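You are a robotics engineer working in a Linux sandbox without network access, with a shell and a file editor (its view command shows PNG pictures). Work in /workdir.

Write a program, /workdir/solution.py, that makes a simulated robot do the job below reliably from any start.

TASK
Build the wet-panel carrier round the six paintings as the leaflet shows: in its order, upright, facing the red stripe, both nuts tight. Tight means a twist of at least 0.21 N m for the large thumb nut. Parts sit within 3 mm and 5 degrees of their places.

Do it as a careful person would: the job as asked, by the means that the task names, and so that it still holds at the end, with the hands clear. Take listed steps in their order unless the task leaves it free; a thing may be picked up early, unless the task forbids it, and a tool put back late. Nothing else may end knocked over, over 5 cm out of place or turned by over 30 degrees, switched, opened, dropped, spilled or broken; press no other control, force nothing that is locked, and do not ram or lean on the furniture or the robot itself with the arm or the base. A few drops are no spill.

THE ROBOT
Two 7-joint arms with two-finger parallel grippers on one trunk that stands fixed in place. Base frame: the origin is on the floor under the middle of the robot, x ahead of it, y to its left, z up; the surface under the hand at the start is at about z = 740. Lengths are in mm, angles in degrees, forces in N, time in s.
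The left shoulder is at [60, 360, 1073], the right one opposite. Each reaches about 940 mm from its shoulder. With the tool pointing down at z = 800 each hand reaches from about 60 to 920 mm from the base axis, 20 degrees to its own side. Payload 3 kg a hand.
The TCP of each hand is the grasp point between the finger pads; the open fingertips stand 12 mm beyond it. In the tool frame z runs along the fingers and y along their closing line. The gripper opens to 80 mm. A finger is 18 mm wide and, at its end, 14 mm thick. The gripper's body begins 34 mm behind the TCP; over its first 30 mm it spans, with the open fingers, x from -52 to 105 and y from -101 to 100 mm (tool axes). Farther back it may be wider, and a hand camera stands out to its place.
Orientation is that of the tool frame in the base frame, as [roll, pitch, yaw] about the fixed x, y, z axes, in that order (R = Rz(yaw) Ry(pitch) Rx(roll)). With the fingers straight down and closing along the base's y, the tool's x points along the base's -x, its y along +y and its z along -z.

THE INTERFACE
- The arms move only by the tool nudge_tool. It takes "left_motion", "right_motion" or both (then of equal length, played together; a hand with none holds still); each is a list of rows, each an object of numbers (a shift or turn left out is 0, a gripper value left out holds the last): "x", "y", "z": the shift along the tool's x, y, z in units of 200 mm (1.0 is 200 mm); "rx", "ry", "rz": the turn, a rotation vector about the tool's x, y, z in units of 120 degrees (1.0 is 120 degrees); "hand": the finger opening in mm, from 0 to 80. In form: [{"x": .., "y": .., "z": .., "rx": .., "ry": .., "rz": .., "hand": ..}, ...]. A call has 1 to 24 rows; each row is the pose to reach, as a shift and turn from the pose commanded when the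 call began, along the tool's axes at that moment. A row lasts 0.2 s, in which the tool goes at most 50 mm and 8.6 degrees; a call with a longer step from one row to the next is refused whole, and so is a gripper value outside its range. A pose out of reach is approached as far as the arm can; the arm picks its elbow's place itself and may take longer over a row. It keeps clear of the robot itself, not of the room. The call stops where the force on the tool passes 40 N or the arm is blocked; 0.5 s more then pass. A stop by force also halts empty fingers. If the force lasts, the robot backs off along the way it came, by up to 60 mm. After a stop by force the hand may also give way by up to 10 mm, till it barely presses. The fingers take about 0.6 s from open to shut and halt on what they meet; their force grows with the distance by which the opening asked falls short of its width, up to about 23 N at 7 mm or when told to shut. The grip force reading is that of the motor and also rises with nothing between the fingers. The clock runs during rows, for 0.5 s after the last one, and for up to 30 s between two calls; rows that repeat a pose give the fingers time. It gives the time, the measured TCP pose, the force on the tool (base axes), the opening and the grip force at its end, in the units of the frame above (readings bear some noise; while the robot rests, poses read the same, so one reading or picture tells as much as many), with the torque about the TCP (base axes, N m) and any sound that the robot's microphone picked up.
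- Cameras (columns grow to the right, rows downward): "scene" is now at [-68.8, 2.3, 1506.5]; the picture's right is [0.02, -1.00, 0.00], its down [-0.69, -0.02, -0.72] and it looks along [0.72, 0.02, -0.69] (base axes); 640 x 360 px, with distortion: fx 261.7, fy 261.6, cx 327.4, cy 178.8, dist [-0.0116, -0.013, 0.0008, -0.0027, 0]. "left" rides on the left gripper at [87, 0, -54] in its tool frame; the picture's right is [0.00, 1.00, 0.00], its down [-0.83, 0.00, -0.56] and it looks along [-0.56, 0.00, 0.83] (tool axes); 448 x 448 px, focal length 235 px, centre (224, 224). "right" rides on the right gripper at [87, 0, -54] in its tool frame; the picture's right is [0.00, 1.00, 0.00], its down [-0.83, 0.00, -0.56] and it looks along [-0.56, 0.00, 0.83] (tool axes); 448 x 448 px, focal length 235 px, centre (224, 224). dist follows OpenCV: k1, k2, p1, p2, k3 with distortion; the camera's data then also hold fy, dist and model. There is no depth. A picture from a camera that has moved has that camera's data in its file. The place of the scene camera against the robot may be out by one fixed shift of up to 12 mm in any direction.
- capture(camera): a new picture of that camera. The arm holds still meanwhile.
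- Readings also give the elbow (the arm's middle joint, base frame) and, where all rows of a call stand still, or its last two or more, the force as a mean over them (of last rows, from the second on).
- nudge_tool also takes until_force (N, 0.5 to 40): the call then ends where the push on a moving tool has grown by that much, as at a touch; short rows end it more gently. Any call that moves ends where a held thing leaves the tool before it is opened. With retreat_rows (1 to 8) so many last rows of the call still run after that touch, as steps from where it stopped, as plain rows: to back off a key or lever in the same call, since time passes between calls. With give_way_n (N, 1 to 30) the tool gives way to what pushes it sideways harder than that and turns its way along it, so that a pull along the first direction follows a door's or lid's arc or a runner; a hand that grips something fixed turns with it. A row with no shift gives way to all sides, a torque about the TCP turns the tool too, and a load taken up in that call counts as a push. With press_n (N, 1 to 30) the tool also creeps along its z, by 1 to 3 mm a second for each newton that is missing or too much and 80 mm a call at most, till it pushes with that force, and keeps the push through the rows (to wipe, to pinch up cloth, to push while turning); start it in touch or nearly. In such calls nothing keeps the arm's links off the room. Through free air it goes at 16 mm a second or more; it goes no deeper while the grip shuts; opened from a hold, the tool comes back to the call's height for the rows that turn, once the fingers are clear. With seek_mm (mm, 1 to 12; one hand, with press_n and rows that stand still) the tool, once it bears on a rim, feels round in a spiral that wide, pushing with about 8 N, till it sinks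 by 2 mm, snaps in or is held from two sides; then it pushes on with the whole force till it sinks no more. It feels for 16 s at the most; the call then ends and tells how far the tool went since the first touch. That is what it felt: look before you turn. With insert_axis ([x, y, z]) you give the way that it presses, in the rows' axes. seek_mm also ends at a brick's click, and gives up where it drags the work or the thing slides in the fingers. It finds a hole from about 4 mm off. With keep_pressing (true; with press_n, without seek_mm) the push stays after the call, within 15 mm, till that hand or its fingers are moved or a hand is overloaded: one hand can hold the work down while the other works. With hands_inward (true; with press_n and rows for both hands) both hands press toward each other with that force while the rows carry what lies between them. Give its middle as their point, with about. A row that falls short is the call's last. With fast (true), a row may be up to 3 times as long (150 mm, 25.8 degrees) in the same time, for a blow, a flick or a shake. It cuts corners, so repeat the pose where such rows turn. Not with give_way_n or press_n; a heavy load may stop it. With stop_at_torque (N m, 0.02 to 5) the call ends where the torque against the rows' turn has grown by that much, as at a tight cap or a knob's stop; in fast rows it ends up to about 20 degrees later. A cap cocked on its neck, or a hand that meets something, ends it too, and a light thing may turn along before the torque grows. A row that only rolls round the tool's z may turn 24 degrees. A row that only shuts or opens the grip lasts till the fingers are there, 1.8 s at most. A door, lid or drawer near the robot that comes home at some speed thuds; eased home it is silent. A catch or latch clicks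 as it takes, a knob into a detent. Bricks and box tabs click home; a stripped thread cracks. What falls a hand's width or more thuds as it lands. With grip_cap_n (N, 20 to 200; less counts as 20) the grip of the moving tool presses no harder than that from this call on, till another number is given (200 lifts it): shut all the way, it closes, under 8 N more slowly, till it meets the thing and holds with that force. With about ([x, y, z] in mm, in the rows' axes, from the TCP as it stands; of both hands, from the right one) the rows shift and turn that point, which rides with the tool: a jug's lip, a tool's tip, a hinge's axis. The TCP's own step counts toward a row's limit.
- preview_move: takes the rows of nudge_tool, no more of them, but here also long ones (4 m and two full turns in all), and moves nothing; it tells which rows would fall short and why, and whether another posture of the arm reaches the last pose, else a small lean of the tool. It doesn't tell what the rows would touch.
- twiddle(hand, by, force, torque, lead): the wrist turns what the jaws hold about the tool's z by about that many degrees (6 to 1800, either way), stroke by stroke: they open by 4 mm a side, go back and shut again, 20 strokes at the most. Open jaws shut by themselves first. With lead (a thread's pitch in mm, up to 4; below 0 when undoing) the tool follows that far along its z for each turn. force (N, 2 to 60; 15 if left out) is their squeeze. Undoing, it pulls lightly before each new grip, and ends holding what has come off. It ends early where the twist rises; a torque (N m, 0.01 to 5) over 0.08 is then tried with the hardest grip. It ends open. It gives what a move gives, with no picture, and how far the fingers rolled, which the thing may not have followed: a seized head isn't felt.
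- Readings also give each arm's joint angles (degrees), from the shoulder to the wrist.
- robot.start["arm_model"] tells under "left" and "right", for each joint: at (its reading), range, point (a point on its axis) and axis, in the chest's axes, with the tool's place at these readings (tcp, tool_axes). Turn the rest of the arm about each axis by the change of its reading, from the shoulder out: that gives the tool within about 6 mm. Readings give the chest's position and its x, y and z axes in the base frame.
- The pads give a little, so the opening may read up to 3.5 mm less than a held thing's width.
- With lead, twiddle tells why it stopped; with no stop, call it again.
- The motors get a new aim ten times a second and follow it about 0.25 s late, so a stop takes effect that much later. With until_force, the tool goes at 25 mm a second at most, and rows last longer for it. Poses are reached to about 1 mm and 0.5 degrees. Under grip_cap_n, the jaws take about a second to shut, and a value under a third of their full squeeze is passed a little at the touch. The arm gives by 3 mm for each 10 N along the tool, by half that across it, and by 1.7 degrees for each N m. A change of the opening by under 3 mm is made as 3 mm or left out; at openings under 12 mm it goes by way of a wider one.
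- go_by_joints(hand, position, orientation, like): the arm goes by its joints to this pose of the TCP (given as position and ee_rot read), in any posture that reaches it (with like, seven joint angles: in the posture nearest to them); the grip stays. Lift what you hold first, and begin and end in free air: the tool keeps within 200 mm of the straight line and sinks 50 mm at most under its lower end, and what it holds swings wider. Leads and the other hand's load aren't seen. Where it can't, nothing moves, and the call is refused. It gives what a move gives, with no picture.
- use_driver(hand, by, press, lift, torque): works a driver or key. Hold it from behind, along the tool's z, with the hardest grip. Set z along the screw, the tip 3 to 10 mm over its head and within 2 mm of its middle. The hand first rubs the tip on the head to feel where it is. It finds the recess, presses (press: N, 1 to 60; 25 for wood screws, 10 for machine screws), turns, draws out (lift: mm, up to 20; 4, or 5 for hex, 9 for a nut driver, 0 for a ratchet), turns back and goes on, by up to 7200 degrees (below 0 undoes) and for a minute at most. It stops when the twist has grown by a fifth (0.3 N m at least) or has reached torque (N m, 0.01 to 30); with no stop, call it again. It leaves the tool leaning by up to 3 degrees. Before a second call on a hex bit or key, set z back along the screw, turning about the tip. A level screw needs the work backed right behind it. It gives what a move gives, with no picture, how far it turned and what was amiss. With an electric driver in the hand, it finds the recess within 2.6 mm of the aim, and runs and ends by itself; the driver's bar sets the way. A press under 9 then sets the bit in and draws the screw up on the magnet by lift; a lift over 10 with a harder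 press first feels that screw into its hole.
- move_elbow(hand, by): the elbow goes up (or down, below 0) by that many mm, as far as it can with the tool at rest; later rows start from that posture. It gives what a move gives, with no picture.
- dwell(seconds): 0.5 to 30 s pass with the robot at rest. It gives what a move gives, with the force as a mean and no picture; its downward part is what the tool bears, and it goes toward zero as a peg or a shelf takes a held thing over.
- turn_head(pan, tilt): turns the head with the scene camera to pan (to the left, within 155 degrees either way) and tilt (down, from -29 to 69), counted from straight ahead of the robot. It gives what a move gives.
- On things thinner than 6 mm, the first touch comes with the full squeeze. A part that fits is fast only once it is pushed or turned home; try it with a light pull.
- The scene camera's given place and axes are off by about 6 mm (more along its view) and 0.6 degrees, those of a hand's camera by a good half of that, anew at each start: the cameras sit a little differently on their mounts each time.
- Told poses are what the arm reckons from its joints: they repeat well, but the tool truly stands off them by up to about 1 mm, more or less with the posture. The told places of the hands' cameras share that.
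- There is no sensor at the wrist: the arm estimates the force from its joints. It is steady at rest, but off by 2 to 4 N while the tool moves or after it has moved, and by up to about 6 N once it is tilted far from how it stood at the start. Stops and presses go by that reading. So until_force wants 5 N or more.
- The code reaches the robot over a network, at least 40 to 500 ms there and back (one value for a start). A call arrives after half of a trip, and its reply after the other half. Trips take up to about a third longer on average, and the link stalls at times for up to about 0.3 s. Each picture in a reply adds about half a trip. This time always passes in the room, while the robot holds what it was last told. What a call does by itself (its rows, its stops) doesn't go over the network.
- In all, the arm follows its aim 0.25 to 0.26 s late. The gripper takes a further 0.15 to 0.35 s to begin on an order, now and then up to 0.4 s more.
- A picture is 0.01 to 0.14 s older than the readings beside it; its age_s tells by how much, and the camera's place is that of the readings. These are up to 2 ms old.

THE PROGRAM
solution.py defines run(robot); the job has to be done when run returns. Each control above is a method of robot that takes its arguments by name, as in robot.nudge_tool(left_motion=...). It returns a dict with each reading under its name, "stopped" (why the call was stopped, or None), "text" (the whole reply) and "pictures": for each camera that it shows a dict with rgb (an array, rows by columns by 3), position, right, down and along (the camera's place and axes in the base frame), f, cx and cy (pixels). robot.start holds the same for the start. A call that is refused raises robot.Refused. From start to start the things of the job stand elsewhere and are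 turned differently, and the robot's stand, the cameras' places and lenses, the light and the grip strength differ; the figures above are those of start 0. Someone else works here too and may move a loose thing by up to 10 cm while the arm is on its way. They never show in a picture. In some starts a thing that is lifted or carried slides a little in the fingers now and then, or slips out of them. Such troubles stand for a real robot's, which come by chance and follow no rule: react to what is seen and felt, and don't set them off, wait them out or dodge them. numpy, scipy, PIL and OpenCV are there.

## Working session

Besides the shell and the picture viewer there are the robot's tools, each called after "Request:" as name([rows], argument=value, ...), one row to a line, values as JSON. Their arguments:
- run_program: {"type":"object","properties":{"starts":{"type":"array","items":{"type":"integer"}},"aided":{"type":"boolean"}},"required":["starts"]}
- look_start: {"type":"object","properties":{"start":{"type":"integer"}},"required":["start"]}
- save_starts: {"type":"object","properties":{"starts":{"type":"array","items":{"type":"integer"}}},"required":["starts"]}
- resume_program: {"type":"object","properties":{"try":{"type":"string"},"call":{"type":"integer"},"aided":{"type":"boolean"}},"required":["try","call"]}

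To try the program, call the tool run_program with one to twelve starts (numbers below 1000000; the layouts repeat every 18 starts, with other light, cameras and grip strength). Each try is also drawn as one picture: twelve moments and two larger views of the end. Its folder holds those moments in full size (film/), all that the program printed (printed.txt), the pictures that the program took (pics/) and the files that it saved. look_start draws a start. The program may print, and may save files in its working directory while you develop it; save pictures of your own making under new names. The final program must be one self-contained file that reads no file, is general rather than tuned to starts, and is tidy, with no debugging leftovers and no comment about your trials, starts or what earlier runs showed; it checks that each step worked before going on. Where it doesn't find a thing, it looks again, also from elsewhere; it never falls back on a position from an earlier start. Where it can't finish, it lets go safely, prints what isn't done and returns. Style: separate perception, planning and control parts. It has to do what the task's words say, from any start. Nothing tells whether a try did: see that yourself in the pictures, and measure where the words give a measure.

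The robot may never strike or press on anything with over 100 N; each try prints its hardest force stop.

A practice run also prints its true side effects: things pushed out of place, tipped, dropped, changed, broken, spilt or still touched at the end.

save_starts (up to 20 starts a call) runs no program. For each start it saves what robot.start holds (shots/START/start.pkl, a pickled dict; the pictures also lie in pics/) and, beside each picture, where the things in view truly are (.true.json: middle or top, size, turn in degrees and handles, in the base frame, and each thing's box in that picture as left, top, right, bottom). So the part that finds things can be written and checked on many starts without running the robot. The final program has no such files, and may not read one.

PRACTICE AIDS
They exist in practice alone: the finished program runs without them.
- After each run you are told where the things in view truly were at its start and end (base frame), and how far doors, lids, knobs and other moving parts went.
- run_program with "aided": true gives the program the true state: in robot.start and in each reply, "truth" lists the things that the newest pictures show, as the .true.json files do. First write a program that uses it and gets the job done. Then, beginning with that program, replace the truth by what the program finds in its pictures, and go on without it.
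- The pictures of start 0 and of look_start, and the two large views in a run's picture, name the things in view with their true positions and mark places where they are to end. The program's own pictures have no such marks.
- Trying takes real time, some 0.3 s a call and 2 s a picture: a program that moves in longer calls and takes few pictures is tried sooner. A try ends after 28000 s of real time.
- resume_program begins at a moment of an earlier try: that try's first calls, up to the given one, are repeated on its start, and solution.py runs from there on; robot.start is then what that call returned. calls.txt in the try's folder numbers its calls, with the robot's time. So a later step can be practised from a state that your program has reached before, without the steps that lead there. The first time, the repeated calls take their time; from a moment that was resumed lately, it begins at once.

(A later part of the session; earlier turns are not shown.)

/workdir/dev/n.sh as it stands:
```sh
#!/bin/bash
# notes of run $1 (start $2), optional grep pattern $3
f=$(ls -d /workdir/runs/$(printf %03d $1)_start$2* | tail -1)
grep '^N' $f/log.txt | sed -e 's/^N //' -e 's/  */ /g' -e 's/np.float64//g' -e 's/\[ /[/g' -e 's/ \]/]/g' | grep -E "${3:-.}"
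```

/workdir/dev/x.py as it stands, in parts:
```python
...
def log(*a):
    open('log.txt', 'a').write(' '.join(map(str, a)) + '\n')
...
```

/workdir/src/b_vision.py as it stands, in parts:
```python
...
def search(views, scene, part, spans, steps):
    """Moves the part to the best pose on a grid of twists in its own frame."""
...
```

Request:
run_program(starts=[138,139,140,141,142,143,144,145,146,147,148,149], aided=true)

```text
start 138: the program ran to its end; ended at 3449 s after 1897 calls; force stops 0; side effects: none; picture: runs/054_start138/film.png
truly, at the start (base frame, mm): carrier floor middle [762.0, 163.0, 816.0], turned 175.0 degrees; grooved end wall middle [717.0, 547.0, 805.0], turned -102.0 degrees; plywood guard middle [625.0, 393.0, 763.0], turned -90.0 degrees; grooved end wall middle [701.0, -352.0, 805.0], turned 94.0 degrees; plywood guard middle [700.0, -119.0, 763.0], turned -96.0 degrees; landscape painting middle [799.0, -130.0, 795.0], turned -96.0 degrees; landscape painting middle [665.0, 393.0, 795.0], turned -90.0 degrees; landscape painting middle [859.0, -137.0, 795.0], turned -96.0 degrees; landscape painting middle [785.0, 393.0, 795.0], turned -90.0 degrees; landscape painting middle [740.0, -124.0, 795.0], turned -96.0 degrees; landscape painting middle [725.0, 393.0, 795.0], turned -90.0 degrees; clamping bar middle [564.0, 64.0, 746.0], turned 94.0 degrees; carrying handle middle [513.0, 368.0, 767.0], turned -96.0 degrees; large thumb nut middle [810.0, -283.0, 747.0], turned -125.0 degrees; large thumb nut middle [635.0, -33.0, 747.0], turned 6.0 degrees; slotted drying block middle [705.0, 393.0, 750.0], turned -90.0 degrees
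truly, at the end (base frame, mm): carrier floor middle [656.0, 94.0, 816.0], turned -166.0 degrees; grooved end wall middle [731.0, 113.0, 804.0], turned -166.0 degrees; grooved end wall middle [581.0, 74.0, 804.0], turned 14.0 degrees; landscape painting middle [667.0, 50.0, 805.0], turned -165.0 degrees; landscape painting middle [662.0, 67.0, 805.0], turned -165.0 degrees; landscape painting middle [649.0, 120.0, 805.0], turned -165.0 degrees; landscape painting middle [645.0, 137.0, 805.0], turned -165.0 degrees; clamping bar middle [656.0, 94.0, 865.0], turned -166.0 degrees; carrying handle middle [655.0, 95.0, 898.0], turned 14.0 degrees; large thumb nut middle [558.0, 69.0, 884.0], turned -24.0 degrees; large thumb nut middle [754.0, 119.0, 884.0], turned 108.0 degrees
Trouble: the fingers met something at the bar
Trouble: a nut doesn't get tight
Trouble: a nut doesn't get tight
Trouble: a nut doesn't get tight
Trouble: a nut doesn't get tight
Trouble: a nut doesn't get tight
Trouble: a nut doesn't get tight
Not done: tightening the nuts

start 139: the program ran to its end; ended at 4162 s after 1989 calls; force stops 0; side effects: none; picture: runs/054_start139/film.png
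truly, at the start (base frame, mm): carrier floor middle [695.0, 55.0, 816.0], turned 101.0 degrees; grooved end wall middle [568.0, 471.0, 805.0], turned -82.0 degrees; plywood guard middle [565.0, 273.0, 763.0], turned -68.0 degrees; grooved end wall middle [575.0, -396.0, 805.0], turned 73.0 degrees; plywood guard middle [513.0, -172.0, 763.0], turned -100.0 degrees; landscape painting middle [611.0, -189.0, 795.0], turned -100.0 degrees; landscape painting middle [602.0, 289.0, 795.0], turned -68.0 degrees; landscape painting middle [671.0, -199.0, 795.0], turned -100.0 degrees; landscape painting middle [713.0, 334.0, 795.0], turned -68.0 degrees; landscape painting middle [552.0, -178.0, 795.0], turned -100.0 degrees; landscape painting middle [658.0, 311.0, 795.0], turned -68.0 degrees; clamping bar middle [430.0, -267.0, 746.0], turned 89.0 degrees; carrying handle middle [429.0, 349.0, 767.0], turned -99.0 degrees; large thumb nut middle [379.0, 103.0, 747.0], turned 23.0 degrees; large thumb nut middle [447.0, 26.0, 747.0], turned 95.0 degrees; slotted drying block middle [639.0, 304.0, 750.0], turned -68.0 degrees
truly, at the end (base frame, mm): carrier floor middle [703.0, 52.0, 816.0], turned 96.0 degrees; grooved end wall middle [711.0, -25.0, 804.0], turned 96.0 degrees; grooved end wall middle [696.0, 129.0, 804.0], turned -84.0 degrees; plywood guard middle [641.0, 45.0, 773.0], turned 96.0 degrees; landscape painting middle [659.0, 47.0, 805.0], turned 96.0 degrees; landscape painting middle [676.0, 48.0, 805.0], turned 96.0 degrees; landscape painting middle [695.0, 50.0, 805.0], turned 96.0 degrees; landscape painting middle [749.0, 57.0, 805.0], turned 96.0 degrees; clamping bar middle [704.0, 52.0, 865.0], turned 96.0 degrees; carrying handle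 middle [704.0, 51.0, 898.0], turned -84.0 degrees; large thumb nut middle [714.0, -49.0, 884.0], turned -13.0 degrees; large thumb nut middle [693.0, 152.0, 884.0], turned -169.0 degrees
Trouble: the bar isn't where it was
Trouble: a nut doesn't get tight
Trouble: a nut doesn't get tight
Trouble: a nut doesn't get tight
Trouble: a nut doesn't get tight
Trouble: a nut doesn't get tight
Trouble: a nut doesn't get tight
Not done: tightening the nuts

start 140: the program ran to its end; ended at 1785 s after 827 calls; force stops 0; side effects: none; picture: runs/054_start140/film.png
truly, at the start (base frame, mm): carrier floor middle [635.0, 73.0, 816.0], turned 17.0 degrees; grooved end wall middle [658.0, 480.0, 805.0], turned -117.0 degrees; plywood guard middle [551.0, 292.0, 763.0], turned -86.0 degrees; grooved end wall middle [698.0, -296.0, 805.0], turned 77.0 degrees; plywood guard middle [645.0, -169.0, 763.0], turned -83.0 degrees; landscape painting middle [744.0, -156.0, 795.0], turned -83.0 degrees; landscape painting middle [591.0, 295.0, 795.0], turned -86.0 degrees; landscape painting middle [803.0, -149.0, 795.0], turned -83.0 degrees; landscape painting middle [711.0, 304.0, 795.0], turned -86.0 degrees; landscape painting middle [684.0, -164.0, 795.0], turned -83.0 degrees; landscape painting middle [651.0, 299.0, 795.0], turned -86.0 degrees; clamping bar middle [443.0, 107.0, 746.0], turned -97.0 degrees; carrying handle middle [431.0, 361.0, 767.0], turned -57.0 degrees; large thumb nut middle [657.0, -420.0, 747.0], turned -39.0 degrees; large thumb nut middle [474.0, -209.0, 747.0], turned 61.0 degrees; slotted drying block middle [631.0, 298.0, 750.0], turned -86.0 degrees
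truly, at the end (base frame, mm): carrier floor middle [658.0, 73.0, 816.0], turned 15.0 degrees; grooved end wall middle [733.0, 93.0, 804.0], turned -165.0 degrees; plywood guard middle [642.0, 134.0, 773.0], turned -165.0 degrees; grooved end wall middle [582.0, 53.0, 804.0], turned 15.0 degrees; landscape painting middle [646.0, 117.0, 805.0], turned 15.0 degrees; landscape painting middle [651.0, 99.0, 805.0], turned 15.0 degrees; landscape painting middle [665.0, 47.0, 805.0], turned 15.0 degrees; landscape painting middle [669.0, 30.0, 805.0], turned 15.0 degrees; clamping bar middle [657.0, 73.0, 865.0], turned -166.0 degrees; carrying handle middle [658.0, 73.0, 898.0], turned -166.0 degrees; large thumb nut middle [560.0, 48.0, 884.0], turned -89.0 degrees; large thumb nut middle [755.0, 99.0, 884.0], turned 6.0 degrees
The carrier is built and both nuts are tight.

start 141: the program ran to its end; ended at 1630 s after 888 calls; force stops 0; side effects: none; picture: runs/054_start141/film.png
truly, at the start (base frame, mm): carrier floor middle [639.0, 237.0, 816.0], turned 12.0 degrees; grooved end wall middle [708.0, 619.0, 805.0], turned -85.0 degrees; plywood guard middle [574.0, 455.0, 763.0], turned -88.0 degrees; grooved end wall middle [671.0, -220.0, 805.0], turned 96.0 degrees; plywood guard middle [559.0, -96.0, 763.0], turned -91.0 degrees; landscape painting middle [659.0, -97.0, 795.0], turned -91.0 degrees; landscape painting middle [614.0, 456.0, 795.0], turned -88.0 degrees; landscape painting middle [719.0, -98.0, 795.0], turned -91.0 degrees; landscape painting middle [734.0, 460.0, 795.0], turned -88.0 degrees; landscape painting middle [599.0, -96.0, 795.0], turned -91.0 degrees; landscape painting middle [674.0, 458.0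, 795.0], turned -88.0 degrees; clamping bar middle [435.0, 245.0, 746.0], turned 80.0 degrees; carrying handle middle [461.0, 542.0, 767.0], turned 111.0 degrees; large thumb nut middle [475.0, -88.0, 747.0], turned -112.0 degrees; large thumb nut middle [495.0, -242.0, 747.0], turned -27.0 degrees; slotted drying block middle [639.0, -97.0, 750.0], turned -91.0 degrees
truly, at the end (base frame, mm): carrier floor middle [620.0, 163.0, 816.0], turned 35.0 degrees; grooved end wall middle [684.0, 208.0, 804.0], turned -145.0 degrees; plywood guard middle [583.0, 215.0, 773.0], turned 35.0 degrees; grooved end wall middle [556.0, 118.0, 804.0], turned 35.0 degrees; landscape painting middle [593.0, 200.0, 805.0], turned 35.0 degrees; landscape painting middle [604.0, 185.0, 805.0], turned 35.0 degrees; landscape painting middle [636.0, 141.0, 805.0], turned 35.0 degrees; landscape painting middle [646.0, 126.0, 805.0], turned 35.0 degrees; clamping bar middle [620.0, 163.0, 865.0], turned 35.0 degrees; carrying handle middle [620.0, 164.0, 898.0], turned 35.0 degrees; large thumb nut middle [702.0, 221.0, 884.0], turned 176.0 degrees; large thumb nut middle [538.0, 104.0, 884.0], turned -79.0 degrees
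The carrier is built and both nuts are tight.

start 142: the program ran to its end; ended at 2860 s after 1642 calls; force stops 0; side effects: none; picture: runs/054_start142/film.png
truly, at the start (base frame, mm): carrier floor middle [634.0, 46.0, 816.0], turned 61.0 degrees; grooved end wall middle [661.0, 486.0, 805.0], turned -111.0 degrees; plywood guard middle [443.0, 289.0, 763.0], turned -81.0 degrees; grooved end wall middle [573.0, -381.0, 805.0], turned 102.0 degrees; plywood guard middle [483.0, -195.0, 763.0], turned -91.0 degrees; landscape painting middle [583.0, -197.0, 795.0], turned -91.0 degrees; landscape painting middle [482.0, 295.0, 795.0], turned -81.0 degrees; landscape painting middle [643.0, -198.0, 795.0], turned -91.0 degrees; landscape painting middle [601.0, 315.0, 795.0], turned -81.0 degrees; landscape painting middle [523.0, -195.0, 795.0], turned -91.0 degrees; landscape painting middle [541.0, 305.0, 795.0], turned -81.0 degrees; clamping bar middle [384.0, -154.0, 746.0], turned -73.0 degrees; carrying handle middle [358.0, 224.0, 767.0], turned 75.0 degrees; large thumb nut middle [422.0, -309.0, 747.0], turned -121.0 degrees; large thumb nut middle [537.0, -313.0, 747.0], turned 87.0 degrees; slotted drying block middle [563.0, -196.0, 750.0], turned -91.0 degrees
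truly, at the end (base frame, mm): carrier floor middle [617.0, 51.0, 816.0], turned 61.0 degrees; grooved end wall middle [655.0, 119.0, 804.0], turned -119.0 degrees; grooved end wall middle [579.0, -17.0, 804.0], turned 60.0 degrees; plywood guard middle [562.0, 82.0, 773.0], turned 61.0 degrees; landscape painting middle [577.0, 73.0, 805.0], turned 61.0 degrees; landscape painting middle [593.0, 64.0, 805.0], turned 61.0 degrees; landscape painting middle [608.0, 55.0, 805.0], turned 61.0 degrees; landscape painting middle [640.0, 37.0, 805.0], turned 61.0 degrees; landscape painting middle [656.0, 29.0, 805.0], turned 61.0 degrees; clamping bar middle [616.0, 51.0, 865.0], turned -119.0 degrees; carrying handle middle [616.0, 52.0, 898.0], turned 61.0 degrees; large thumb nut middle [666.0, 139.0, 884.0], turned 96.0 degrees; large thumb nut middle [567.0, -37.0, 884.0], turned 17.0 degrees
Trouble: the left hand was stopped on its way
Trouble: a nut doesn't get tight
Trouble: a nut doesn't get tight
Trouble: a nut doesn't get tight
Trouble: a nut doesn't get tight
Trouble: a nut doesn't get tight
Trouble: a nut doesn't get tight
Not done: tightening the nuts

start 143: the program ran to its end; ended at 2840 s after 1635 calls; force stops 0; side effects: none; picture: runs/054_start143/film.png
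truly, at the start (base frame, mm): carrier floor middle [711.0, 80.0, 816.0], turned -143.0 degrees; grooved end wall middle [751.0, 508.0, 805.0], turned -112.0 degrees; plywood guard middle [605.0, 380.0, 763.0], turned -106.0 degrees; grooved end wall middle [615.0, -327.0, 805.0], turned 86.0 degrees; plywood guard middle [615.0, -180.0, 763.0], turned -91.0 degrees; landscape painting middle [715.0, -182.0, 795.0], turned -91.0 degrees; landscape painting middle [644.0, 369.0, 795.0], turned -106.0 degrees; landscape painting middle [775.0, -183.0, 795.0], turned -91.0 degrees; landscape painting middle [759.0, 335.0, 795.0], turned -106.0 degrees; landscape painting middle [655.0, -181.0, 795.0], turned -91.0 degrees; landscape painting middle [701.0, 352.0, 795.0], turned -106.0 degrees; clamping bar middle [501.0, 82.0, 746.0], turned -83.0 degrees; carrying handle middle [496.0, 377.0, 767.0], turned -111.0 degrees; large thumb nut middle [422.0, 180.0, 747.0], turned -18.0 degrees; large thumb nut middle [514.0, -84.0, 747.0], turned 77.0 degrees; mortised block middle [615.0, -327.0, 748.0], turned -94.0 degrees
truly, at the end (base frame, mm): carrier floor middle [694.0, 54.0, 816.0], turned -146.0 degrees; grooved end wall middle [759.0, 97.0, 804.0], turned -147.0 degrees; plywood guard middle [660.0, 106.0, 773.0], turned -146.0 degrees; grooved end wall middle [630.0, 10.0, 804.0], turned 34.0 degrees; landscape painting middle [719.0, 17.0, 805.0], turned -146.0 degrees; landscape painting middle [690.0, 61.0, 805.0], turned -146.0 degrees; landscape painting middle [680.0, 76.0, 805.0], turned -146.0 degrees; landscape painting middle [669.0, 91.0, 805.0], turned -146.0 degrees; clamping bar middle [695.0, 53.0, 865.0], turned 33.0 degrees; carrying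 handle middle [695.0, 54.0, 898.0], turned 34.0 degrees; large thumb nut middle [778.0, 109.0, 884.0], turned -70.0 degrees; large thumb nut middle [610.0, -2.0, 884.0], turned 86.0 degrees
Trouble: a nut doesn't get tight
Trouble: a nut doesn't get tight
Trouble: a nut doesn't get tight
Trouble: a nut doesn't get tight
Trouble: a nut doesn't get tight
Trouble: a nut doesn't get tight
Not done: tightening the nuts

start 144: the program ran to its end; ended at 1946 s after 1038 calls; force stops 0; side effects: none; picture: runs/054_start144/film.png
truly, at the start (base frame, mm): carrier floor middle [806.0, 86.0, 816.0], turned 127.0 degrees; grooved end wall middle [729.0, 466.0, 805.0], turned -104.0 degrees; plywood guard middle [673.0, 336.0, 763.0], turned -91.0 degrees; grooved end wall middle [711.0, -326.0, 805.0], turned 100.0 degrees; plywood guard middle [729.0, -160.0, 763.0], turned -104.0 degrees; landscape painting middle [826.0, -184.0, 795.0], turned -104.0 degrees; landscape painting middle [713.0, 335.0, 795.0], turned -91.0 degrees; landscape painting middle [884.0, -199.0, 795.0], turned -104.0 degrees; landscape painting middle [833.0, 334.0, 795.0], turned -91.0 degrees; landscape painting middle [767.0, -170.0, 795.0], turned -104.0 degrees; landscape painting middle [773.0, 335.0, 795.0], turned -91.0 degrees; clamping bar middle [611.0, 39.0, 746.0], turned 90.0 degrees; carrying handle middle [596.0, 371.0, 767.0], turned 81.0 degrees; large thumb nut middle [584.0, -196.0, 747.0], turned 55.0 degrees; large thumb nut middle [599.0, -294.0, 747.0], turned -66.0 degrees
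truly, at the end (base frame, mm): carrier floor middle [663.0, 73.0, 816.0], turned 153.0 degrees; grooved end wall middle [594.0, 109.0, 804.0], turned -27.0 degrees; grooved end wall middle [732.0, 37.0, 804.0], turned 153.0 degrees; plywood guard middle [633.0, 17.0, 773.0], turned 153.0 degrees; landscape painting middle [642.0, 33.0, 805.0], turned 153.0 degrees; landscape painting middle [650.0, 49.0, 805.0], turned 153.0 degrees; landscape painting middle [658.0, 65.0, 805.0], turned 153.0 degrees; landscape painting middle [675.0, 98.0, 805.0], turned 153.0 degrees; landscape painting middle [683.0, 113.0, 805.0], turned 153.0 degrees; clamping bar middle [663.0, 74.0, 865.0], turned -27.0 degrees; carrying handle middle [663.0, 74.0, 898.0], turned 153.0 degrees; large thumb nut middle [753.0, 26.0, 884.0], turned 101.0 degrees; large thumb nut middle [573.0, 119.0, 884.0], turned 38.0 degrees
Trouble: the bar isn't where it was
The carrier is built and both nuts are tight.

start 145: the program ran to its end; ended at 3848 s after 1920 calls; force stops 0; side effects: none; picture: runs/054_start145/film.png
truly, at the start (base frame, mm): carrier floor middle [658.0, 95.0, 816.0], turned 97.0 degrees; grooved end wall middle [660.0, 536.0, 805.0], turned -95.0 degrees; plywood guard middle [646.0, 385.0, 763.0], turned -85.0 degrees; grooved end wall middle [753.0, -344.0, 805.0], turned 73.0 degrees; plywood guard middle [559.0, -164.0, 763.0], turned -98.0 degrees; landscape painting middle [658.0, -178.0, 795.0], turned -98.0 degrees; landscape painting middle [686.0, 389.0, 795.0], turned -85.0 degrees; landscape painting middle [717.0, -185.0, 795.0], turned -98.0 degrees; landscape painting middle [805.0, 399.0, 795.0], turned -85.0 degrees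; landscape painting middle [598.0, -170.0, 795.0], turned -98.0 degrees; landscape painting middle [745.0, 394.0, 795.0], turned -85.0 degrees; clamping bar middle [481.0, 116.0, 746.0], turned 78.0 degrees; carrying handle middle [501.0, 411.0, 767.0], turned -71.0 degrees; large thumb nut middle [830.0, 113.0, 747.0], turned -69.0 degrees; large thumb nut middle [820.0, -162.0, 747.0], turned 163.0 degrees; slotted drying block middle [638.0, -175.0, 750.0], turned -98.0 degrees
truly, at the end (base frame, mm): carrier floor middle [672.0, 115.0, 816.0], turned 86.0 degrees; grooved end wall middle [667.0, 37.0, 804.0], turned 86.0 degrees; plywood guard middle [609.0, 121.0, 773.0], turned 86.0 degrees; grooved end wall middle [677.0, 193.0, 804.0], turned -94.0 degrees; landscape painting middle [627.0, 119.0, 805.0], turned 86.0 degrees; landscape painting middle [645.0, 118.0, 805.0], turned 86.0 degrees; landscape painting middle [663.0, 117.0, 805.0], turned 86.0 degrees; landscape painting middle [699.0, 114.0, 805.0], turned 86.0 degrees; landscape painting middle [717.0, 113.0, 805.0], turned 86.0 degrees; clamping bar middle [672.0, 115.0, 865.0], turned 86.0 degrees; carrying handle middle [673.0, 115.0, 898.0], turned -94.0 degrees; large thumb nut middle [679.0, 216.0, 884.0], turned -52.0 degrees; large thumb nut middle [665.0, 14.0, 884.0], turned 135.0 degrees
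Trouble: a nut doesn't get tight
Trouble: a nut doesn't get tight
Trouble: a nut doesn't get tight
Trouble: a nut doesn't get tight
Trouble: a nut doesn't get tight
Trouble: a nut doesn't get tight
Not done: tightening the nuts

start 146: the program ran to its end; ended at 1635 s after 911 calls; force stops 0; side effects: none; picture: runs/054_start146/film.png
truly, at the start (base frame, mm): carrier floor middle [723.0, 98.0, 816.0], turned -75.0 degrees; grooved end wall middle [749.0, 513.0, 805.0], turned -84.0 degrees; plywood guard middle [646.0, 388.0, 763.0], turned -96.0 degrees; grooved end wall middle [795.0, -314.0, 805.0], turned 79.0 degrees; plywood guard middle [651.0, -197.0, 763.0], turned -64.0 degrees; landscape painting middle [741.0, -153.0, 795.0], turned -64.0 degrees; landscape painting middle [686.0, 384.0, 795.0], turned -96.0 degrees; landscape painting middle [795.0, -127.0, 795.0], turned -64.0 degrees; landscape painting middle [805.0, 371.0, 795.0], turned -96.0 degrees; landscape painting middle [687.0, -179.0, 795.0], turned -64.0 degrees; landscape painting middle [745.0, 377.0, 795.0], turned -96.0 degrees; clamping bar middle [561.0, 181.0, 746.0], turned -96.0 degrees; carrying handle middle [536.0, 543.0, 767.0], turned 96.0 degrees; large thumb nut middle [514.0, 10.0, 747.0], turned 165.0 degrees; large thumb nut middle [647.0, -348.0, 747.0], turned 27.0 degrees; slotted drying block middle [723.0, -162.0, 750.0], turned -64.0 degrees
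truly, at the end (base frame, mm): carrier floor middle [664.0, 74.0, 816.0], turned -99.0 degrees; grooved end wall middle [652.0, -2.0, 804.0], turned 81.0 degrees; grooved end wall middle [676.0, 151.0, 804.0], turned -99.0 degrees; plywood guard middle [602.0, 84.0, 773.0], turned 81.0 degrees; landscape painting middle [709.0, 68.0, 805.0], turned -99.0 degrees; landscape painting middle [691.0, 70.0, 805.0], turned -99.0 degrees; landscape painting middle [656.0, 77.0, 805.0], turned -99.0 degrees; landscape painting middle [638.0, 80.0, 805.0], turned -99.0 degrees; landscape painting middle [620.0, 82.0, 805.0], turned -99.0 degrees; clamping bar middle [665.0, 75.0, 865.0], turned 81.0 degrees; carrying handle middle [665.0, 75.0, 898.0], turned -99.0 degrees; large thumb nut middle [680.0, 174.0, 884.0], turned 6.0 degrees; large thumb nut middle [648.0, -25.0, 884.0], turned -113.0 degrees
Trouble: the nut isn't where it was
The carrier is built and both nuts are tight.

start 147: the program ran to its end; ended at 1435 s after 786 calls; force stops 0; side effects: none; picture: runs/054_start147/film.png
truly, at the start (base frame, mm): carrier floor middle [631.0, 11.0, 816.0], turned 9.0 degrees; grooved end wall middle [589.0, 406.0, 805.0], turned -77.0 degrees; plywood guard middle [553.0, 224.0, 763.0], turned -81.0 degrees; grooved end wall middle [513.0, -439.0, 805.0], turned 66.0 degrees; plywood guard middle [567.0, -238.0, 763.0], turned -81.0 degrees; landscape painting middle [666.0, -222.0, 795.0], turned -81.0 degrees; landscape painting middle [593.0, 230.0, 795.0], turned -81.0 degrees; landscape painting middle [725.0, -213.0, 795.0], turned -81.0 degrees; landscape painting middle [712.0, 248.0, 795.0], turned -81.0 degrees; landscape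 painting middle [607.0, -231.0, 795.0], turned -81.0 degrees; landscape painting middle [652.0, 239.0, 795.0], turned -81.0 degrees; clamping bar middle [433.0, -4.0, 746.0], turned -92.0 degrees; carrying handle middle [470.0, 300.0, 767.0], turned 88.0 degrees; large thumb nut middle [508.0, -143.0, 747.0], turned 0.0 degrees; large thumb nut middle [629.0, -510.0, 747.0], turned 38.0 degrees; slotted drying block middle [646.0, -225.0, 750.0], turned -81.0 degrees
truly, at the end (base frame, mm): carrier floor middle [631.0, 8.0, 816.0], turned 9.0 degrees; grooved end wall middle [708.0, 20.0, 804.0], turned -171.0 degrees; grooved end wall middle [553.0, -3.0, 804.0], turned 9.0 degrees; landscape painting middle [625.0, 53.0, 805.0], turned 9.0 degrees; landscape painting middle [626.0, 35.0, 805.0], turned 9.0 degrees; landscape painting middle [635.0, -18.0, 805.0], turned 9.0 degrees; landscape painting middle [638.0, -36.0, 805.0], turned 9.0 degrees; clamping bar middle [630.0, 8.0, 865.0], turned -171.0 degrees; carrying handle middle [631.0, 8.0, 898.0], turned 9.0 degrees; large thumb nut middle [531.0, -7.0, 884.0], turned -19.0 degrees; large thumb nut middle [730.0, 24.0, 884.0], turned -37.0 degrees; mortised block middle [513.0, -440.0, 748.0], turned -113.0 degrees
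The carrier is built and both nuts are tight.

start 148: the program ran to its end; ended at 1902 s after 884 calls; force stops 0; side effects: none; picture: runs/054_start148/film.png
truly, at the start (base frame, mm): carrier floor middle [781.0, 146.0, 816.0], turned -102.0 degrees; grooved end wall middle [711.0, 580.0, 805.0], turned -113.0 degrees; plywood guard middle [682.0, 405.0, 763.0], turned -74.0 degrees; grooved end wall middle [777.0, -272.0, 805.0], turned 87.0 degrees; plywood guard middle [606.0, -149.0, 763.0], turned -70.0 degrees; landscape painting middle [700.0, -114.0, 795.0], turned -70.0 degrees; landscape painting middle [720.0, 416.0, 795.0], turned -74.0 degrees; landscape painting middle [756.0, -94.0, 795.0], turned -70.0 degrees; landscape painting middle [835.0, 449.0, 795.0], turned -74.0 degrees; landscape painting middle [643.0, -135.0, 795.0], turned -70.0 degrees; landscape painting middle [778.0, 433.0, 795.0], turned -74.0 degrees; clamping bar middle [549.0, 131.0, 746.0], turned 90.0 degrees; carrying handle middle [485.0, 363.0, 767.0], turned -88.0 degrees; large thumb nut middle [638.0, 179.0, 747.0], turned -124.0 degrees; large thumb nut middle [883.0, -158.0, 747.0], turned 98.0 degrees; slotted drying block middle [759.0, 427.0, 750.0], turned -74.0 degrees
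truly, at the end (base frame, mm): carrier floor middle [632.0, 120.0, 816.0], turned -143.0 degrees; grooved end wall middle [695.0, 166.0, 804.0], turned -143.0 degrees; grooved end wall middle [569.0, 73.0, 804.0], turned 37.0 degrees; plywood guard middle [594.0, 170.0, 773.0], turned -143.0 degrees; landscape painting middle [658.0, 83.0, 805.0], turned -143.0 degrees; landscape painting middle [647.0, 98.0, 805.0], turned -143.0 degrees; landscape painting middle [625.0, 127.0, 805.0], turned -143.0 degrees; landscape painting middle [615.0, 141.0, 805.0], turned -143.0 degrees; landscape painting middle [604.0, 156.0, 805.0], turned -143.0 degrees; clamping bar middle [632.0, 120.0, 865.0], turned 36.0 degrees; carrying handle middle [631.0, 120.0, 898.0], turned 37.0 degrees; large thumb nut middle [713.0, 180.0, 884.0], turned 9.0 degrees; large thumb nut middle [551.0, 59.0, 884.0], turned 22.0 degrees
The carrier is built and both nuts are tight.

start 149: the program ran to its end; ended at 608 s after 317 calls; force stops 0; side effects: none; picture: runs/054_start149/film.png
truly, at the start (base frame, mm): carrier floor middle [729.0, 33.0, 816.0], turned -177.0 degrees; grooved end wall middle [694.0, 482.0, 805.0], turned -97.0 degrees; plywood guard middle [674.0, 332.0, 763.0], turned -93.0 degrees; grooved end wall middle [806.0, -361.0, 805.0], turned 92.0 degrees; plywood guard middle [748.0, -196.0, 763.0], turned -86.0 degrees; landscape painting middle [847.0, -189.0, 795.0], turned -86.0 degrees; landscape painting middle [714.0, 330.0, 795.0], turned -93.0 degrees; landscape painting middle [907.0, -184.0, 795.0], turned -86.0 degrees; landscape painting middle [834.0, 323.0, 795.0], turned -93.0 degrees; landscape painting middle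 [788.0, -193.0, 795.0], turned -86.0 degrees; landscape painting middle [774.0, 326.0, 795.0], turned -93.0 degrees; clamping bar middle [520.0, -121.0, 746.0], turned -77.0 degrees; carrying handle middle [615.0, 281.0, 767.0], turned -93.0 degrees; large thumb nut middle [549.0, 183.0, 747.0], turned -10.0 degrees; large thumb nut middle [542.0, 76.0, 747.0], turned -165.0 degrees; slotted drying block middle [754.0, 328.0, 750.0], turned -93.0 degrees
truly, at the end (base frame, mm): carrier floor middle [689.0, 31.0, 816.0], turned -177.0 degrees; grooved end wall middle [766.0, 34.0, 804.0], turned -177.0 degrees; plywood guard middle [674.0, 332.0, 763.0], turned -93.0 degrees; grooved end wall middle [806.0, -361.0, 805.0], turned 92.0 degrees; plywood guard middle [665.0, -203.0, 763.0], turned -86.0 degrees; landscape painting middle [764.0, -195.0, 795.0], turned -86.0 degrees; landscape painting middle [714.0, 330.0, 795.0], turned -93.0 degrees; landscape painting middle [824.0, -190.0, 795.0], turned -86.0 degrees; landscape painting middle [834.0, 323.0, 795.0], turned -93.0 degrees; landscape painting middle [704.0, -200.0, 795.0], turned -86.0 degrees; landscape painting middle [774.0, 326.0, 795.0], turned -93.0 degrees; clamping bar middle [520.0, -121.0, 746.0], turned -77.0 degrees; carrying handle middle [615.0, 281.0, 767.0], turned -93.0 degrees; large thumb nut middle [549.0, 183.0, 747.0], turned -10.0 degrees; large thumb nut middle [542.0, 76.0, 747.0], turned -165.0 degrees
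Trouble: the left hand was stopped on its way
Trouble: the wall isn't where it was
Trouble: can't make out the stand
Trouble: can't make out the stand
Not done: wall, guard, purple painting, blue painting, green painting, yellow painting, orange painting, red painting, bar, handle, nut, tightening the nuts
```

```bash
cd /workdir/dev; for s in 138 139 142 143 145 140 147; do echo "--- $s"; ./n.sh 54 $s "stroke" | head -9 | cut -c1-100; done
```

```text
--- 138
stroke [27.0, 27.0, 27.0, 27.0, 27.0, 27.0] 0.24
stroke [27.0, 26.9, 26.9, 26.9, 26.9, 26.9] 0.16
stroke [26.9, 26.9, 26.9, 26.9, 26.9, 26.9] 0.0
stroke [26.6, 26.6, 26.6, 26.6, 26.6, 26.6] -0.08
stroke [26.4, 26.4, 26.4, 26.4, 26.6, 26.6] 0.29
stroke [26.6, 27.0, 26.6, 27.0, 26.6, 27.0] 0.29
stroke [27.0, 26.7, 26.7, 26.9, 26.6, 26.9] 0.32
stroke [27.0, 26.6, 26.9, 26.6, 26.7, 26.7] 0.54
stroke [26.9, 26.6, 27.0, 26.6, 26.9, 26.6] 0.51
--- 139
stroke [26.5, 26.5, 26.5, 26.5, 26.5, 26.5] 0.15
stroke [26.5, 26.5, 26.5, 26.5, 26.5, 26.5] 0.06
stroke [26.5, 26.5, 26.5, 26.5, 26.5, 26.5] 0.05
stroke [26.7, 26.7, 26.7, 26.7, 26.7, 26.7] 0.07
stroke [26.7, 26.7, 26.7, 26.7, 26.7, 26.7] 0.17
stroke [26.9, 26.9, 26.9, 26.9, 26.9, 26.9] 0.33
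stroke [27.0, 26.5, 26.5, 27.0, 26.5, 27.0] 0.37
stroke [27.0, 26.9, 26.7, 26.9, 26.7, 26.9] 0.42
stroke [27.0, 26.7, 27.0, 26.7, 27.0, 26.7] 0.41
--- 142
stroke [26.8, 26.8, 26.6, 26.6, 26.6, 26.6] 0.16
stroke [26.6, 26.6, 27.1, 26.6, 27.0, 26.6] 0.37
stroke [26.7, 26.6, 27.1, 26.6, 27.1, 26.6] 0.37
stroke [26.6, 26.7, 27.0, 26.6, 27.1, 26.6] 0.14
stroke [26.6, 26.8, 27.0, 26.8, 27.1, 26.6] -0.07
stroke [26.6, 27.0, 26.8, 26.8, 27.0, 26.6] 0.01
stroke [26.6, 26.8, 26.7, 27.0, 26.8, 26.8] -0.07
stroke [26.6, 27.1, 26.6, 27.1, 26.8, 27.0] 0.11
stroke [26.8, 27.1, 26.6, 27.1, 26.6, 27.1] 0.24
--- 143
stroke [26.9, 26.9, 26.9, 26.9, 26.9, 26.9] 0.14
stroke [26.7, 26.5, 26.5, 26.5, 26.5, 26.5] 0.42
stroke [26.7, 27.0, 26.5, 27.0, 26.5, 27.0] 0.41
stroke [27.0, 26.8, 26.7, 26.8, 26.5, 27.0] 0.52
stroke [27.0, 26.7, 26.7, 26.8, 26.7, 27.0] 0.5
stroke [27.0, 26.7, 26.9, 26.7, 26.7, 26.8] 0.29
stroke [26.9, 26.5, 27.0, 26.5, 26.9, 26.7] 0.54
stroke [26.9, 26.5, 27.0, 26.5, 27.0, 26.5] 0.58
stroke [26.7, 26.5, 27.0, 26.5, 27.0, 26.5] 0.47
--- 145
stroke [27.0, 27.0, 26.9, 26.9, 26.9, 26.9] 0.16
stroke [27.0, 27.0, 27.0, 27.0, 27.0, 27.0] 0.06
stroke [27.2, 27.2, 27.2, 27.2, 26.9, 26.5] 0.2
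stroke [26.5, 26.7, 27.0, 26.5, 27.0, 26.5] 0.29
stroke [26.9, 26.5, 27.2, 26.5, 27.2, 26.5] 0.34
stroke [26.5, 26.7, 27.2, 26.7, 27.2, 26.5] 0.19
stroke [27.2, 27.0, 27.0, 27.0, 27.0, 27.0] 0.09
stroke [27.0, 27.0, 27.0, 27.0, 27.0, 26.5] 0.18
stroke [26.5, 26.5, 26.5, 26.9, 26.7, 27.0] 0.27
--- 140
stroke [26.9, 26.8, 26.8, 26.8, 26.6, 26.6] -0.1
stroke [26.6, 26.6, 26.5, 26.5, 26.5, 26.5] -0.06
stroke [26.5, 26.5, 26.5, 26.5, 26.5, 26.5] 0.02
stroke [26.5, 26.5, 26.5, 26.5, 26.5, 26.5] -0.1
stroke [26.5, 26.5, 26.8, 26.9, 27.0, 26.6] -0.16
stroke [26.6, 27.0, 26.6, 27.0, 26.8, 26.9] 0.12
stroke [26.8, 27.1, 26.5, 27.1, 26.6, 27.0] 0.02
stroke [26.9, 27.1, 26.5, 27.1, 26.5, 27.1] 0.0
stroke [27.0, 27.1, 26.5, 27.1, 26.5, 27.1] -0.07
--- 147
stroke [27.2, 27.2, 27.2, 27.2, 27.2, 27.2] -0.09
stroke [27.2, 27.2, 27.2, 27.2, 27.2, 26.4] 0.16
stroke [26.4, 26.4, 26.4, 26.4, 26.8, 26.8] 0.41
stroke [26.8, 26.4, 27.2, 26.4, 27.2, 26.4] 0.5
stroke [26.8, 26.4, 27.2, 26.4, 27.2, 26.4] 0.29
stroke [26.8, 26.8, 26.4, 26.4, 26.4, 26.4] 0.1
stroke [26.4, 26.4, 26.4, 26.4, 26.4, 26.4] 0.42
stroke [26.8, 27.2, 26.4, 27.2, 26.4, 27.2] 0.29
stroke [27.2, 27.2, 26.4, 27.2, 26.4, 27.2] 0.38
```

```bash
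cd /workdir/dev; ./n.sh 54 149 | tail -22 | cut -c1-330; grep -n "trouble the left" -B4 ../runs/054_start149/log.txt | cut -c1-400;  grep -n "trouble the left" -B4 ../runs/054_start142/log.txt | cut -c1-400
```

```text
plan [('floor', [-40, 0, 0]), ('rack', [-85, -6, 0])]
sight floor base [0.4 -0.1 0.1] own [0.83 161.37] T d[0.1 0.5 -0.5] yaw -0.5 tilt 0
sight floor base [0.5 1.2 -0.4] own [0.87 158.98] T d[0.4 0.9 -0.5] yaw 0.4 tilt 0
sight orange painting base [-0.8 -1. -0.] own [0.3 0. -0. 0.1 0. -0.1] [0.88 29.85] T d[0.2 0.7 0.] yaw -0.3 tilt 0
sight orange painting base [-0.4 1.9 0.1] own [-0.1 -0.4 -0. 0.1 0. -0.1] [0.86 41.36] T d[-0.4 0.1 0.] yaw -0.3 tilt 0
== choice wall left 0.4 (90, 0) call 81
sight wall base [0. 0.5 -0.1] own [-0.1 -0.4 0. 0. 0. 0.1] [0.78 68.55] T d[-0.2 0.3 -0.5] yaw -0.6 tilt 0
hold wall k 0 [0.84 0.84] [-0.4 0.8 0.2] T d[-0.4 0.2 1.2] yaw 0.1 tilt 0
!!!! trouble the left hand was stopped on its way ['assemble', 'seat_wall', 'reach', 'travel', 'swing']
== choice wall left 0.4 (90, 0) call 98
sight wall base [0.1 -3.9 0.3] own [0.9 -0.1 0. 0. 0. 0.2] [0.13 69.41] T d[75.8 -447.1 -1.5] yaw -81.1 tilt 0
!!!! trouble the wall isn't where it was ['assemble', 'take', 'close_on', 'sight']
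survey ['stand'] ['floor', (0.71)] ['rack', (0.76)] ['rack', (0.76)] ['handle', (0.83)] ['bar', (0.9)] ['stand', (0.3)] ['stand', (0.65)] ['nut', (0.86)] ['nut', (0.82)] stand 0.33
 [('floor', 689, 30, -177), ('rack', 745, -197, -86), ('rack', 755, 327, -93), ('handle', 615, 281, 87), ('bar', 521, -122, 103), ('stand', 695, 481, -97), ('stand', 806, -361, 92), ('nut', 549, 182, 0), ('nut', 542, 75, 0), ('leaflet', 1026, 134, -87)] [array([1.55, 0.49, -0.41, 0.34, 0.05, 0.01]), array([2.91, -0.96, -7.47, 0.
survey ['stand'] ['floor', (0.75)] ['rack', (0.77)] ['rack', (0.78)] ['handle', (0.84)] ['bar', (0.89)] ['stand', (0.32)] ['stand', (0.68)] ['nut', (0.85)] ['nut', (0.78)] stand 0.32
 [('floor', 689, 30, -177), ('rack', 745, -197, -86), ('rack', 755, 327, -93), ('handle', 615, 281, 87), ('bar', 521, -121, 103), ('stand', 695, 481, -97), ('stand', 806, -361, 92), ('nut', 549, 182, 0), ('nut', 542, 75, 0), ('leaflet', 1026, 134, -87)] [array([1.55, 0.49, -0.41, 0.34, 0.05, 0.01]), array([2.91, -0.96, -7.47, 0.
!!!! trouble can't make out the stand ['survey']
survey ['stand'] ['floor', (0.72)] ['rack', (0.76)] ['rack', (0.77)] ['handle', (0.84)] ['bar', (0.9)] ['stand', (0.31)] ['stand', (0.66)] ['nut', (0.83)] ['nut', (0.79)] stand 0.34
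 [('floor', 689, 30, -177), ('rack', 746, -197, -86), ('rack', 755, 327, -93), ('handle', 615, 281, 87), ('bar', 521, -122, 103), ('stand', 695, 481, -97), ('stand', 806, -361, 92), ('nut', 549, 182, 0), ('nut', 542, 75, 0), ('leaflet', 1026, 134, -87)] [array([1.55, 0.49, -0.41, 0.34, 0.05, 0.01]), array([2.91, -0.96, -7.47, 0.
survey ['stand'] ['floor', (0.75)] ['rack', (0.77)] ['rack', (0.8)] ['handle', (0.85)] ['bar', (0.89)] ['stand', (0.33)] ['stand', (0.68)] ['nut', (0.84)] ['nut', (0.76)] stand 0.33
 [('floor', 689, 30, -177), ('rack', 745, -197, -86), ('rack', 755, 327, -93), ('handle', 615, 281, 87), ('bar', 521, -122, 103), ('stand', 695, 481, -97), ('stand', 806, -361, 92), ('nut', 549, 182, 0), ('nut', 542, 75, 0), ('leaflet', 1026, 134, -87)] [array([1.55, 0.49, -0.41, 0.34, 0.05, 0.01]), array([2.91, -0.96, -7.47, 0.
!!!! trouble can't make out the stand ['survey']
87-N hold wall k 0 [0.84 0.84] [-0.4  0.8  0.2] T d[-0.4  0.2  1.2] yaw 0.1 tilt 0
88-  #95 nudge l 5  [657.8, 485.7, 1061.9] [179.9, -0.2, 173.8] F [-0.7, -0.9, -3.2] M [0.05, -0.15, -0.11] gap 16.1 q [-12  11   1 105   0  64 -18] t 179.0 
89-  #96 go_by l 0 {'like': array([ 22.,  45.,   0.,  52.,  -0.,  83., -65.])} [764.6, 73.5, 1063.7] [179.9, -0.1, 92.8] F [0.0, -0.7, 0.2] M [-0.08, -0.14, -0.28] gap 0.0 q [ 21  45   2  53  -2  82 -64] t 181.7 stopped (left hand): the held thing left the tool; the commanded pose is now the measured one
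90-      heard: thud | stopped (left hand): the held thing left the tool; the commanded pose is now the measured one
91:N !!!! trouble the left hand was stopped on its way ['assemble', 'seat_wall', 'reach', 'travel', 'swing']
302-  #257 capture left shot 47
303-N hold blue painting k 0 [0.89 0.89] [-0.3  1.  -0. ] T d[0.7 0.  0.9] yaw 0.4 tilt 0
304-  #258 nudge l 5  [481.0, 295.1, 950.3] [-179.9, 0.0, 99.6] F [-1.0, 1.1, 0.2] M [-0.19, -0.14, -0.09] gap 0.0 q [  8 -10   1 150   0  40 -72] t 408.1 stopped in row 3 (left hand): the held thing left the tool; the commanded pose is now the measured one
305-      stopped in row 3 (left hand): the held thing left the tool; the commanded pose is now the measured one
306:N !!!! trouble the left hand was stopped on its way ['assemble', 'seat_panel', 'reach', 'travel', 'move']
```

```bash
cd /workdir/dev; cat > t71.py <<'EOF'
import re,glob,numpy as np
for f in sorted(glob.glob('/workdir/runs/054_start*/log.txt')):
    L=open(f).read().split('\n'); free=[];slip=[];tv=[]
    for i,l in enumerate(L):
        if l.startswith('N stroke'):
            g=np.array(eval(l[9:l.index(']')+1])); rows=[x for x in L[i-8:i] if x.startswith('  #')][-5:]
            M=[eval(re.search(r'M (\[.*?\])',x).group(1))[2] for x in rows]
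            d=np.diff(g); back=min(d[d>0].sum(),-d[d<0].sum()); tv.append(back)
            (slip if back>0.3 else free if np.ptp(g)<0.25 else []).append(np.mean(M[1:]))
    if free: print(f[-11:-8],'free %.2f (%d, sd %.2f) slip %.2f (%d, sd %.2f) diff %.2f'%(np.mean(free),len(free),np.std(free),np.mean(slip),len(slip),np.std(slip),np.mean(slip)-np.mean(free)),' '.join('%d'%round(abs(10*t)) for t in tv[:26]))
EOF
python t71.py; grep -n "N stroke" -B9 ../runs/054_start142/log.txt | sed -n 11,30p | cut -c1-150; grep -h "twidd" -A1 ../runs/054_start142/log.txt | cut -c1-330 | head -14
```

```text
138 free 0.12 (7, sd 0.12) slip 0.31 (97, sd 0.07) diff 0.19 0 0 0 0 0 8 5 4 7 8 8 8 8 8 6 4 4 5 7 8 8 8 8 8 8 7
139 free 0.09 (8, sd 0.08) slip 0.33 (114, sd 0.07) diff 0.24 0 0 0 0 0 0 10 4 6 8 6 2 6 10 10 5 5 5 5 10 10 12 10 10 8 10
140 free 0.00 (5, sd 0.06) slip 0.21 (14, sd 0.06) diff 0.21 0 0 0 0 4 6 11 12 12 0 0 4 6 6 7 11 11 11 11 12
141 free 0.19 (4, sd 0.17) slip 0.33 (15, sd 0.16) diff 0.15 0 0 6 11 6 0 0 4 7 3 1 3 6 8 10 1 1 2 3 6 8 9 9
142 free 0.13 (1, sd 0.00) slip 0.21 (90, sd 0.06) diff 0.08 0 9 10 9 7 6 3 8 10 10 10 8 5 3 3 6 9 10 10 10 10 9 6 5 3 5
143 free 0.21 (2, sd 0.13) slip 0.28 (90, sd 0.05) diff 0.07 0 0 10 6 4 3 9 10 10 10 10 6 8 4 3 4 4 6 8 8 10 10 10 8 7 6
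144 free 0.02 (5, sd 0.04) slip 0.10 (20, sd 0.07) diff 0.08 0 0 4 12 10 0 0 0 0 0 12 12 12 8 4 4 4 4 4 4 6 8 6 6 6 6
145 free 0.04 (3, sd 0.08) slip 0.09 (106, sd 0.06) diff 0.05 0 0 0 10 14 12 0 0 2 3 5 3 3 3 3 5 3 3 3 3 3 3 8 8 3 3
146 free 0.08 (4, sd 0.07) slip 0.24 (10, sd 0.07) diff 0.16 0 0 0 7 2 10 12 14 0 0 4 14 14 11 14 14
147 free 0.10 (2, sd 0.18) slip 0.22 (7, sd 0.05) diff 0.13 0 0 0 16 16 0 0 16 16 16 16 16
148 free 0.14 (3, sd 0.07) slip 0.26 (11, sd 0.05) diff 0.12 0 0 0 4 4 4 11 11 14 2 9 14 14 14 14
773-  #635 nudge l 1  [681.3, 134.0, 891.8] [-179.9, 0.1, 17.1] F [-0.3, 0.6, 1.2] M [-0.18, 0.05, -0.17] gap 38.5 q [  -2   34   25  101  -19   49 -1
774-  #636 nudge l 11  [681.2, 133.5, 892.5] [-179.8, 0.1, 105.4] F [-1.3, 0.8, 1.3] M [-0.06, 0.0, -0.07] gap 38.5 q [ 12  32   9 101  -6  48 -51] t 
775-  #637 nudge l 1  [681.1, 133.5, 892.2] [-179.7, 0.1, 105.3] F [0.0, 1.1, 1.5] M [-0.07, 0.19, 0.07] gap 26.6 q [ 12  32   9 101  -6  48 -51] t 12
776-  #638 nudge l 6  [681.0, 133.4, 892.1] [-179.7, 0.1, 81.9] F [-0.3, -0.3, 3.0] M [-0.07, 0.21, 0.32] gap 26.6 q [  9  32  13 101  -9  48 -73] t 1
777-  #639 nudge l 5  [681.3, 134.5, 892.1] [179.8, -0.2, 63.2] F [-0.1, -1.1, 0.0] M [0.04, 0.11, 0.08] gap 27.1 q [  6  32  16 101 -12  48 -90] t 12
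778-  #640 nudge l 4  [681.2, 134.3, 892.2] [179.8, -0.3, 49.7] F [-0.9, -0.1, 1.3] M [0.0, -0.05, 0.3] gap 26.6 q [   4   33   18  101  -14   48 -102
779-  #641 nudge l 5  [681.0, 134.1, 892.2] [179.9, -0.4, 30.3] F [-1.7, 0.0, -0.2] M [0.0, -0.08, 0.08] gap 27.0 q [   0   33   22  101  -16   48 -12
780-  #642 nudge l 4  [681.4, 134.2, 892.2] [180.0, -0.3, 16.9] F [1.5, -0.9, 1.0] M [0.03, -0.18, 0.37] gap 26.6 q [  -2   34   24  101  -18   49 -13
781:N stroke [26.6, 26.6, 27.1, 26.6, 27.0, 26.6] 0.37
782-  #643 nudge l 1  [680.8, 134.2, 891.9] [180.0, -0.2, 16.3] F [-1.0, -0.2, -1.1] M [0.1, -0.06, 0.01] gap 37.5 q [  -2   34   25  101  -18   49 -1
783-  #644 nudge l 11  [681.3, 134.3, 891.9] [179.9, 0.1, 104.3] F [-1.0, 2.3, 0.3] M [-0.29, 0.05, -0.15] gap 37.5 q [ 11  32  10 101  -7  47 -52] t 
784-  #645 nudge l 1  [681.1, 134.2, 891.8] [179.9, 0.1, 104.2] F [-1.7, 1.7, 0.4] M [-0.18, -0.03, -0.05] gap 26.7 q [ 11  32  10 102  -7  47 -52] t 
785-  #646 nudge l 6  [681.2, 134.3, 891.9] [-180.0, 0.1, 80.5] F [-1.0, -1.0, 1.9] M [0.1, -0.09, 0.08] gap 26.6 q [  7  32  14 101 -10  48 -73] t 12
786-  #647 nudge l 5  [681.3, 134.5, 891.8] [179.9, -0.1, 63.6] F [-2.1, 1.0, 0.9] M [-0.15, -0.12, 0.19] gap 27.1 q [  5  33  17 101 -12  48 -89] t 1
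787-  #648 nudge l 4  [681.3, 134.3, 891.9] [179.9, -0.1, 49.4] F [0.7, -0.5, -0.5] M [-0.04, -0.2, 0.05] gap 26.6 q [   2   33   20  101  -14   48 -1
788-  #649 nudge l 5  [681.2, 134.1, 891.9] [179.9, -0.2, 30.4] F [-1.8, -0.2, 1.1] M [-0.09, -0.16, 0.2] gap 27.1 q [   0   34   23  101  -17   48 -1
789-  #650 nudge l 4  [681.0, 134.0, 891.9] [179.9, -0.2, 16.5] F [-0.6, 0.3, 0.5] M [-0.04, -0.02, 0.37] gap 26.6 q [  -1   34   24  101  -18   48 -1
790:N stroke [26.7, 26.6, 27.1, 26.6, 27.1, 26.6] 0.37
--
794-N nutfit 136.8 [ 0.61 25.77] T d[ 0.1 -0.8  0.2] yaw -59.0 tilt 0
  #570 twidd l 0 {'by': 900.0, 'force': 10.0, 'lead': 1.0} [681.9, 134.3, 900.5] [-179.1, -0.2, 60.0] F [0.1, 1.3, -0.4] M [-0.08, 0.07, -0.08] gap 42.1 q [ -1  34  24 100 -18  51 -89] t 956.8 
      fingers rolled: 900.0 | strokes: 7
--
  #578 twidd l 0 {'by': 786.8576828953155, 'force': 10.0, 'lead': 1.0} [680.7, 134.3, 898.4] [-179.5, 0.1, -7.2] F [-1.1, -0.8, 1.2] M [0.0, -0.05, -0.09] gap 42.1 q [ -11   36   35  100  -26   52 -151] t 1016.8 
      fingers rolled: 787.0 | strokes: 6
--
  #591 twidd r 0 {'by': 900.0, 'force': 10.0, 'lead': 1.0} [583.8, -43.0, 900.9] [179.8, -0.2, -119.9] F [1.2, 0.4, -1.3] M [-0.1, 0.08, 0.05] gap 42.1 q [ 30  23   1 113   0  44 -29] t 1096.3 
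      fingers rolled: 900.0 | strokes: 7
--
  #599 twidd r 0 {'by': 900.0, 'force': 10.0, 'lead': 1.0} [583.6, -42.5, 899.6] [-179.9, 0.2, -119.1] F [0.9, -0.7, -0.8] M [0.01, -0.01, 0.04] gap 42.0 q [ 29  23   2 114  -1  43 -29] t 1166.5 
      fingers rolled: 900.0 | strokes: 7
--
  #607 twidd r 0 {'by': 217.35245680202638, 'force': 10.0, 'lead': 1.0} [583.6, -42.9, 897.6] [179.9, -0.4, -155.7] F [1.1, 0.0, -0.3] M [-0.03, -0.01, -0.01] gap 41.9 q [ 35  24  -4 113   2  44   5] t 1192.7 
      fingers rolled: 217.0 | strokes: 3
```

```bash
cd /workdir; grep -l "'torque'\|stop_at_torque" runs/*/log.txt; grep -h "'torque'\|stop_at_torque" -A1 runs/0[34]*/log.txt | sed -e 's/  */ /g' | sed -e 's/\[[0-9.-]*, [0-9.-]*, \([0-9.-]*\)\] \[[0-9.-]*, [0-9.-]*, \([0-9.-]*\)\] F \[[^]]*\]/z\1 yaw\2/' -e 's/q \[[^]]*\]//' | cut -c1-230 | grep -v '^--' | head -60
```

```text
runs/024_start3/log.txt
runs/025_start3/log.txt
runs/026_start3/log.txt
runs/028_start3/log.txt
runs/030_start3/log.txt
 #81 twidd r 0 {'by': 180, 'force': 15, 'torque': 1.0, 'lead': 1.0} z897.4 yaw-171.2 M [0.14, 0.0, -0.22] gap 41.7  t 799.1 
 fingers rolled: 180.0 | strokes: 3
 #85 twidd r 0 {'by': 180, 'force': 60, 'torque': 1.0, 'lead': 1.0} z897.4 yaw-171.2 M [0.37, -0.07, -0.19] gap 41.7  t 820.4 
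 fingers rolled: 180.0 | strokes: 3
 #100 twidd r 0 {'by': 180, 'force': 15, 'torque': 1.0, 'lead': 1.0} z895.2 yaw-171.2 M [0.2, -0.15, -0.05] gap 42.5  t 853.2 
 fingers rolled: 180.0 | strokes: 3
 #104 twidd r 0 {'by': 180, 'force': 60, 'torque': 1.0, 'lead': 1.0} z895.1 yaw-171.4 M [0.24, -0.05, -0.16] gap 42.5  t 874.1 
 fingers rolled: 180.0 | strokes: 3
```

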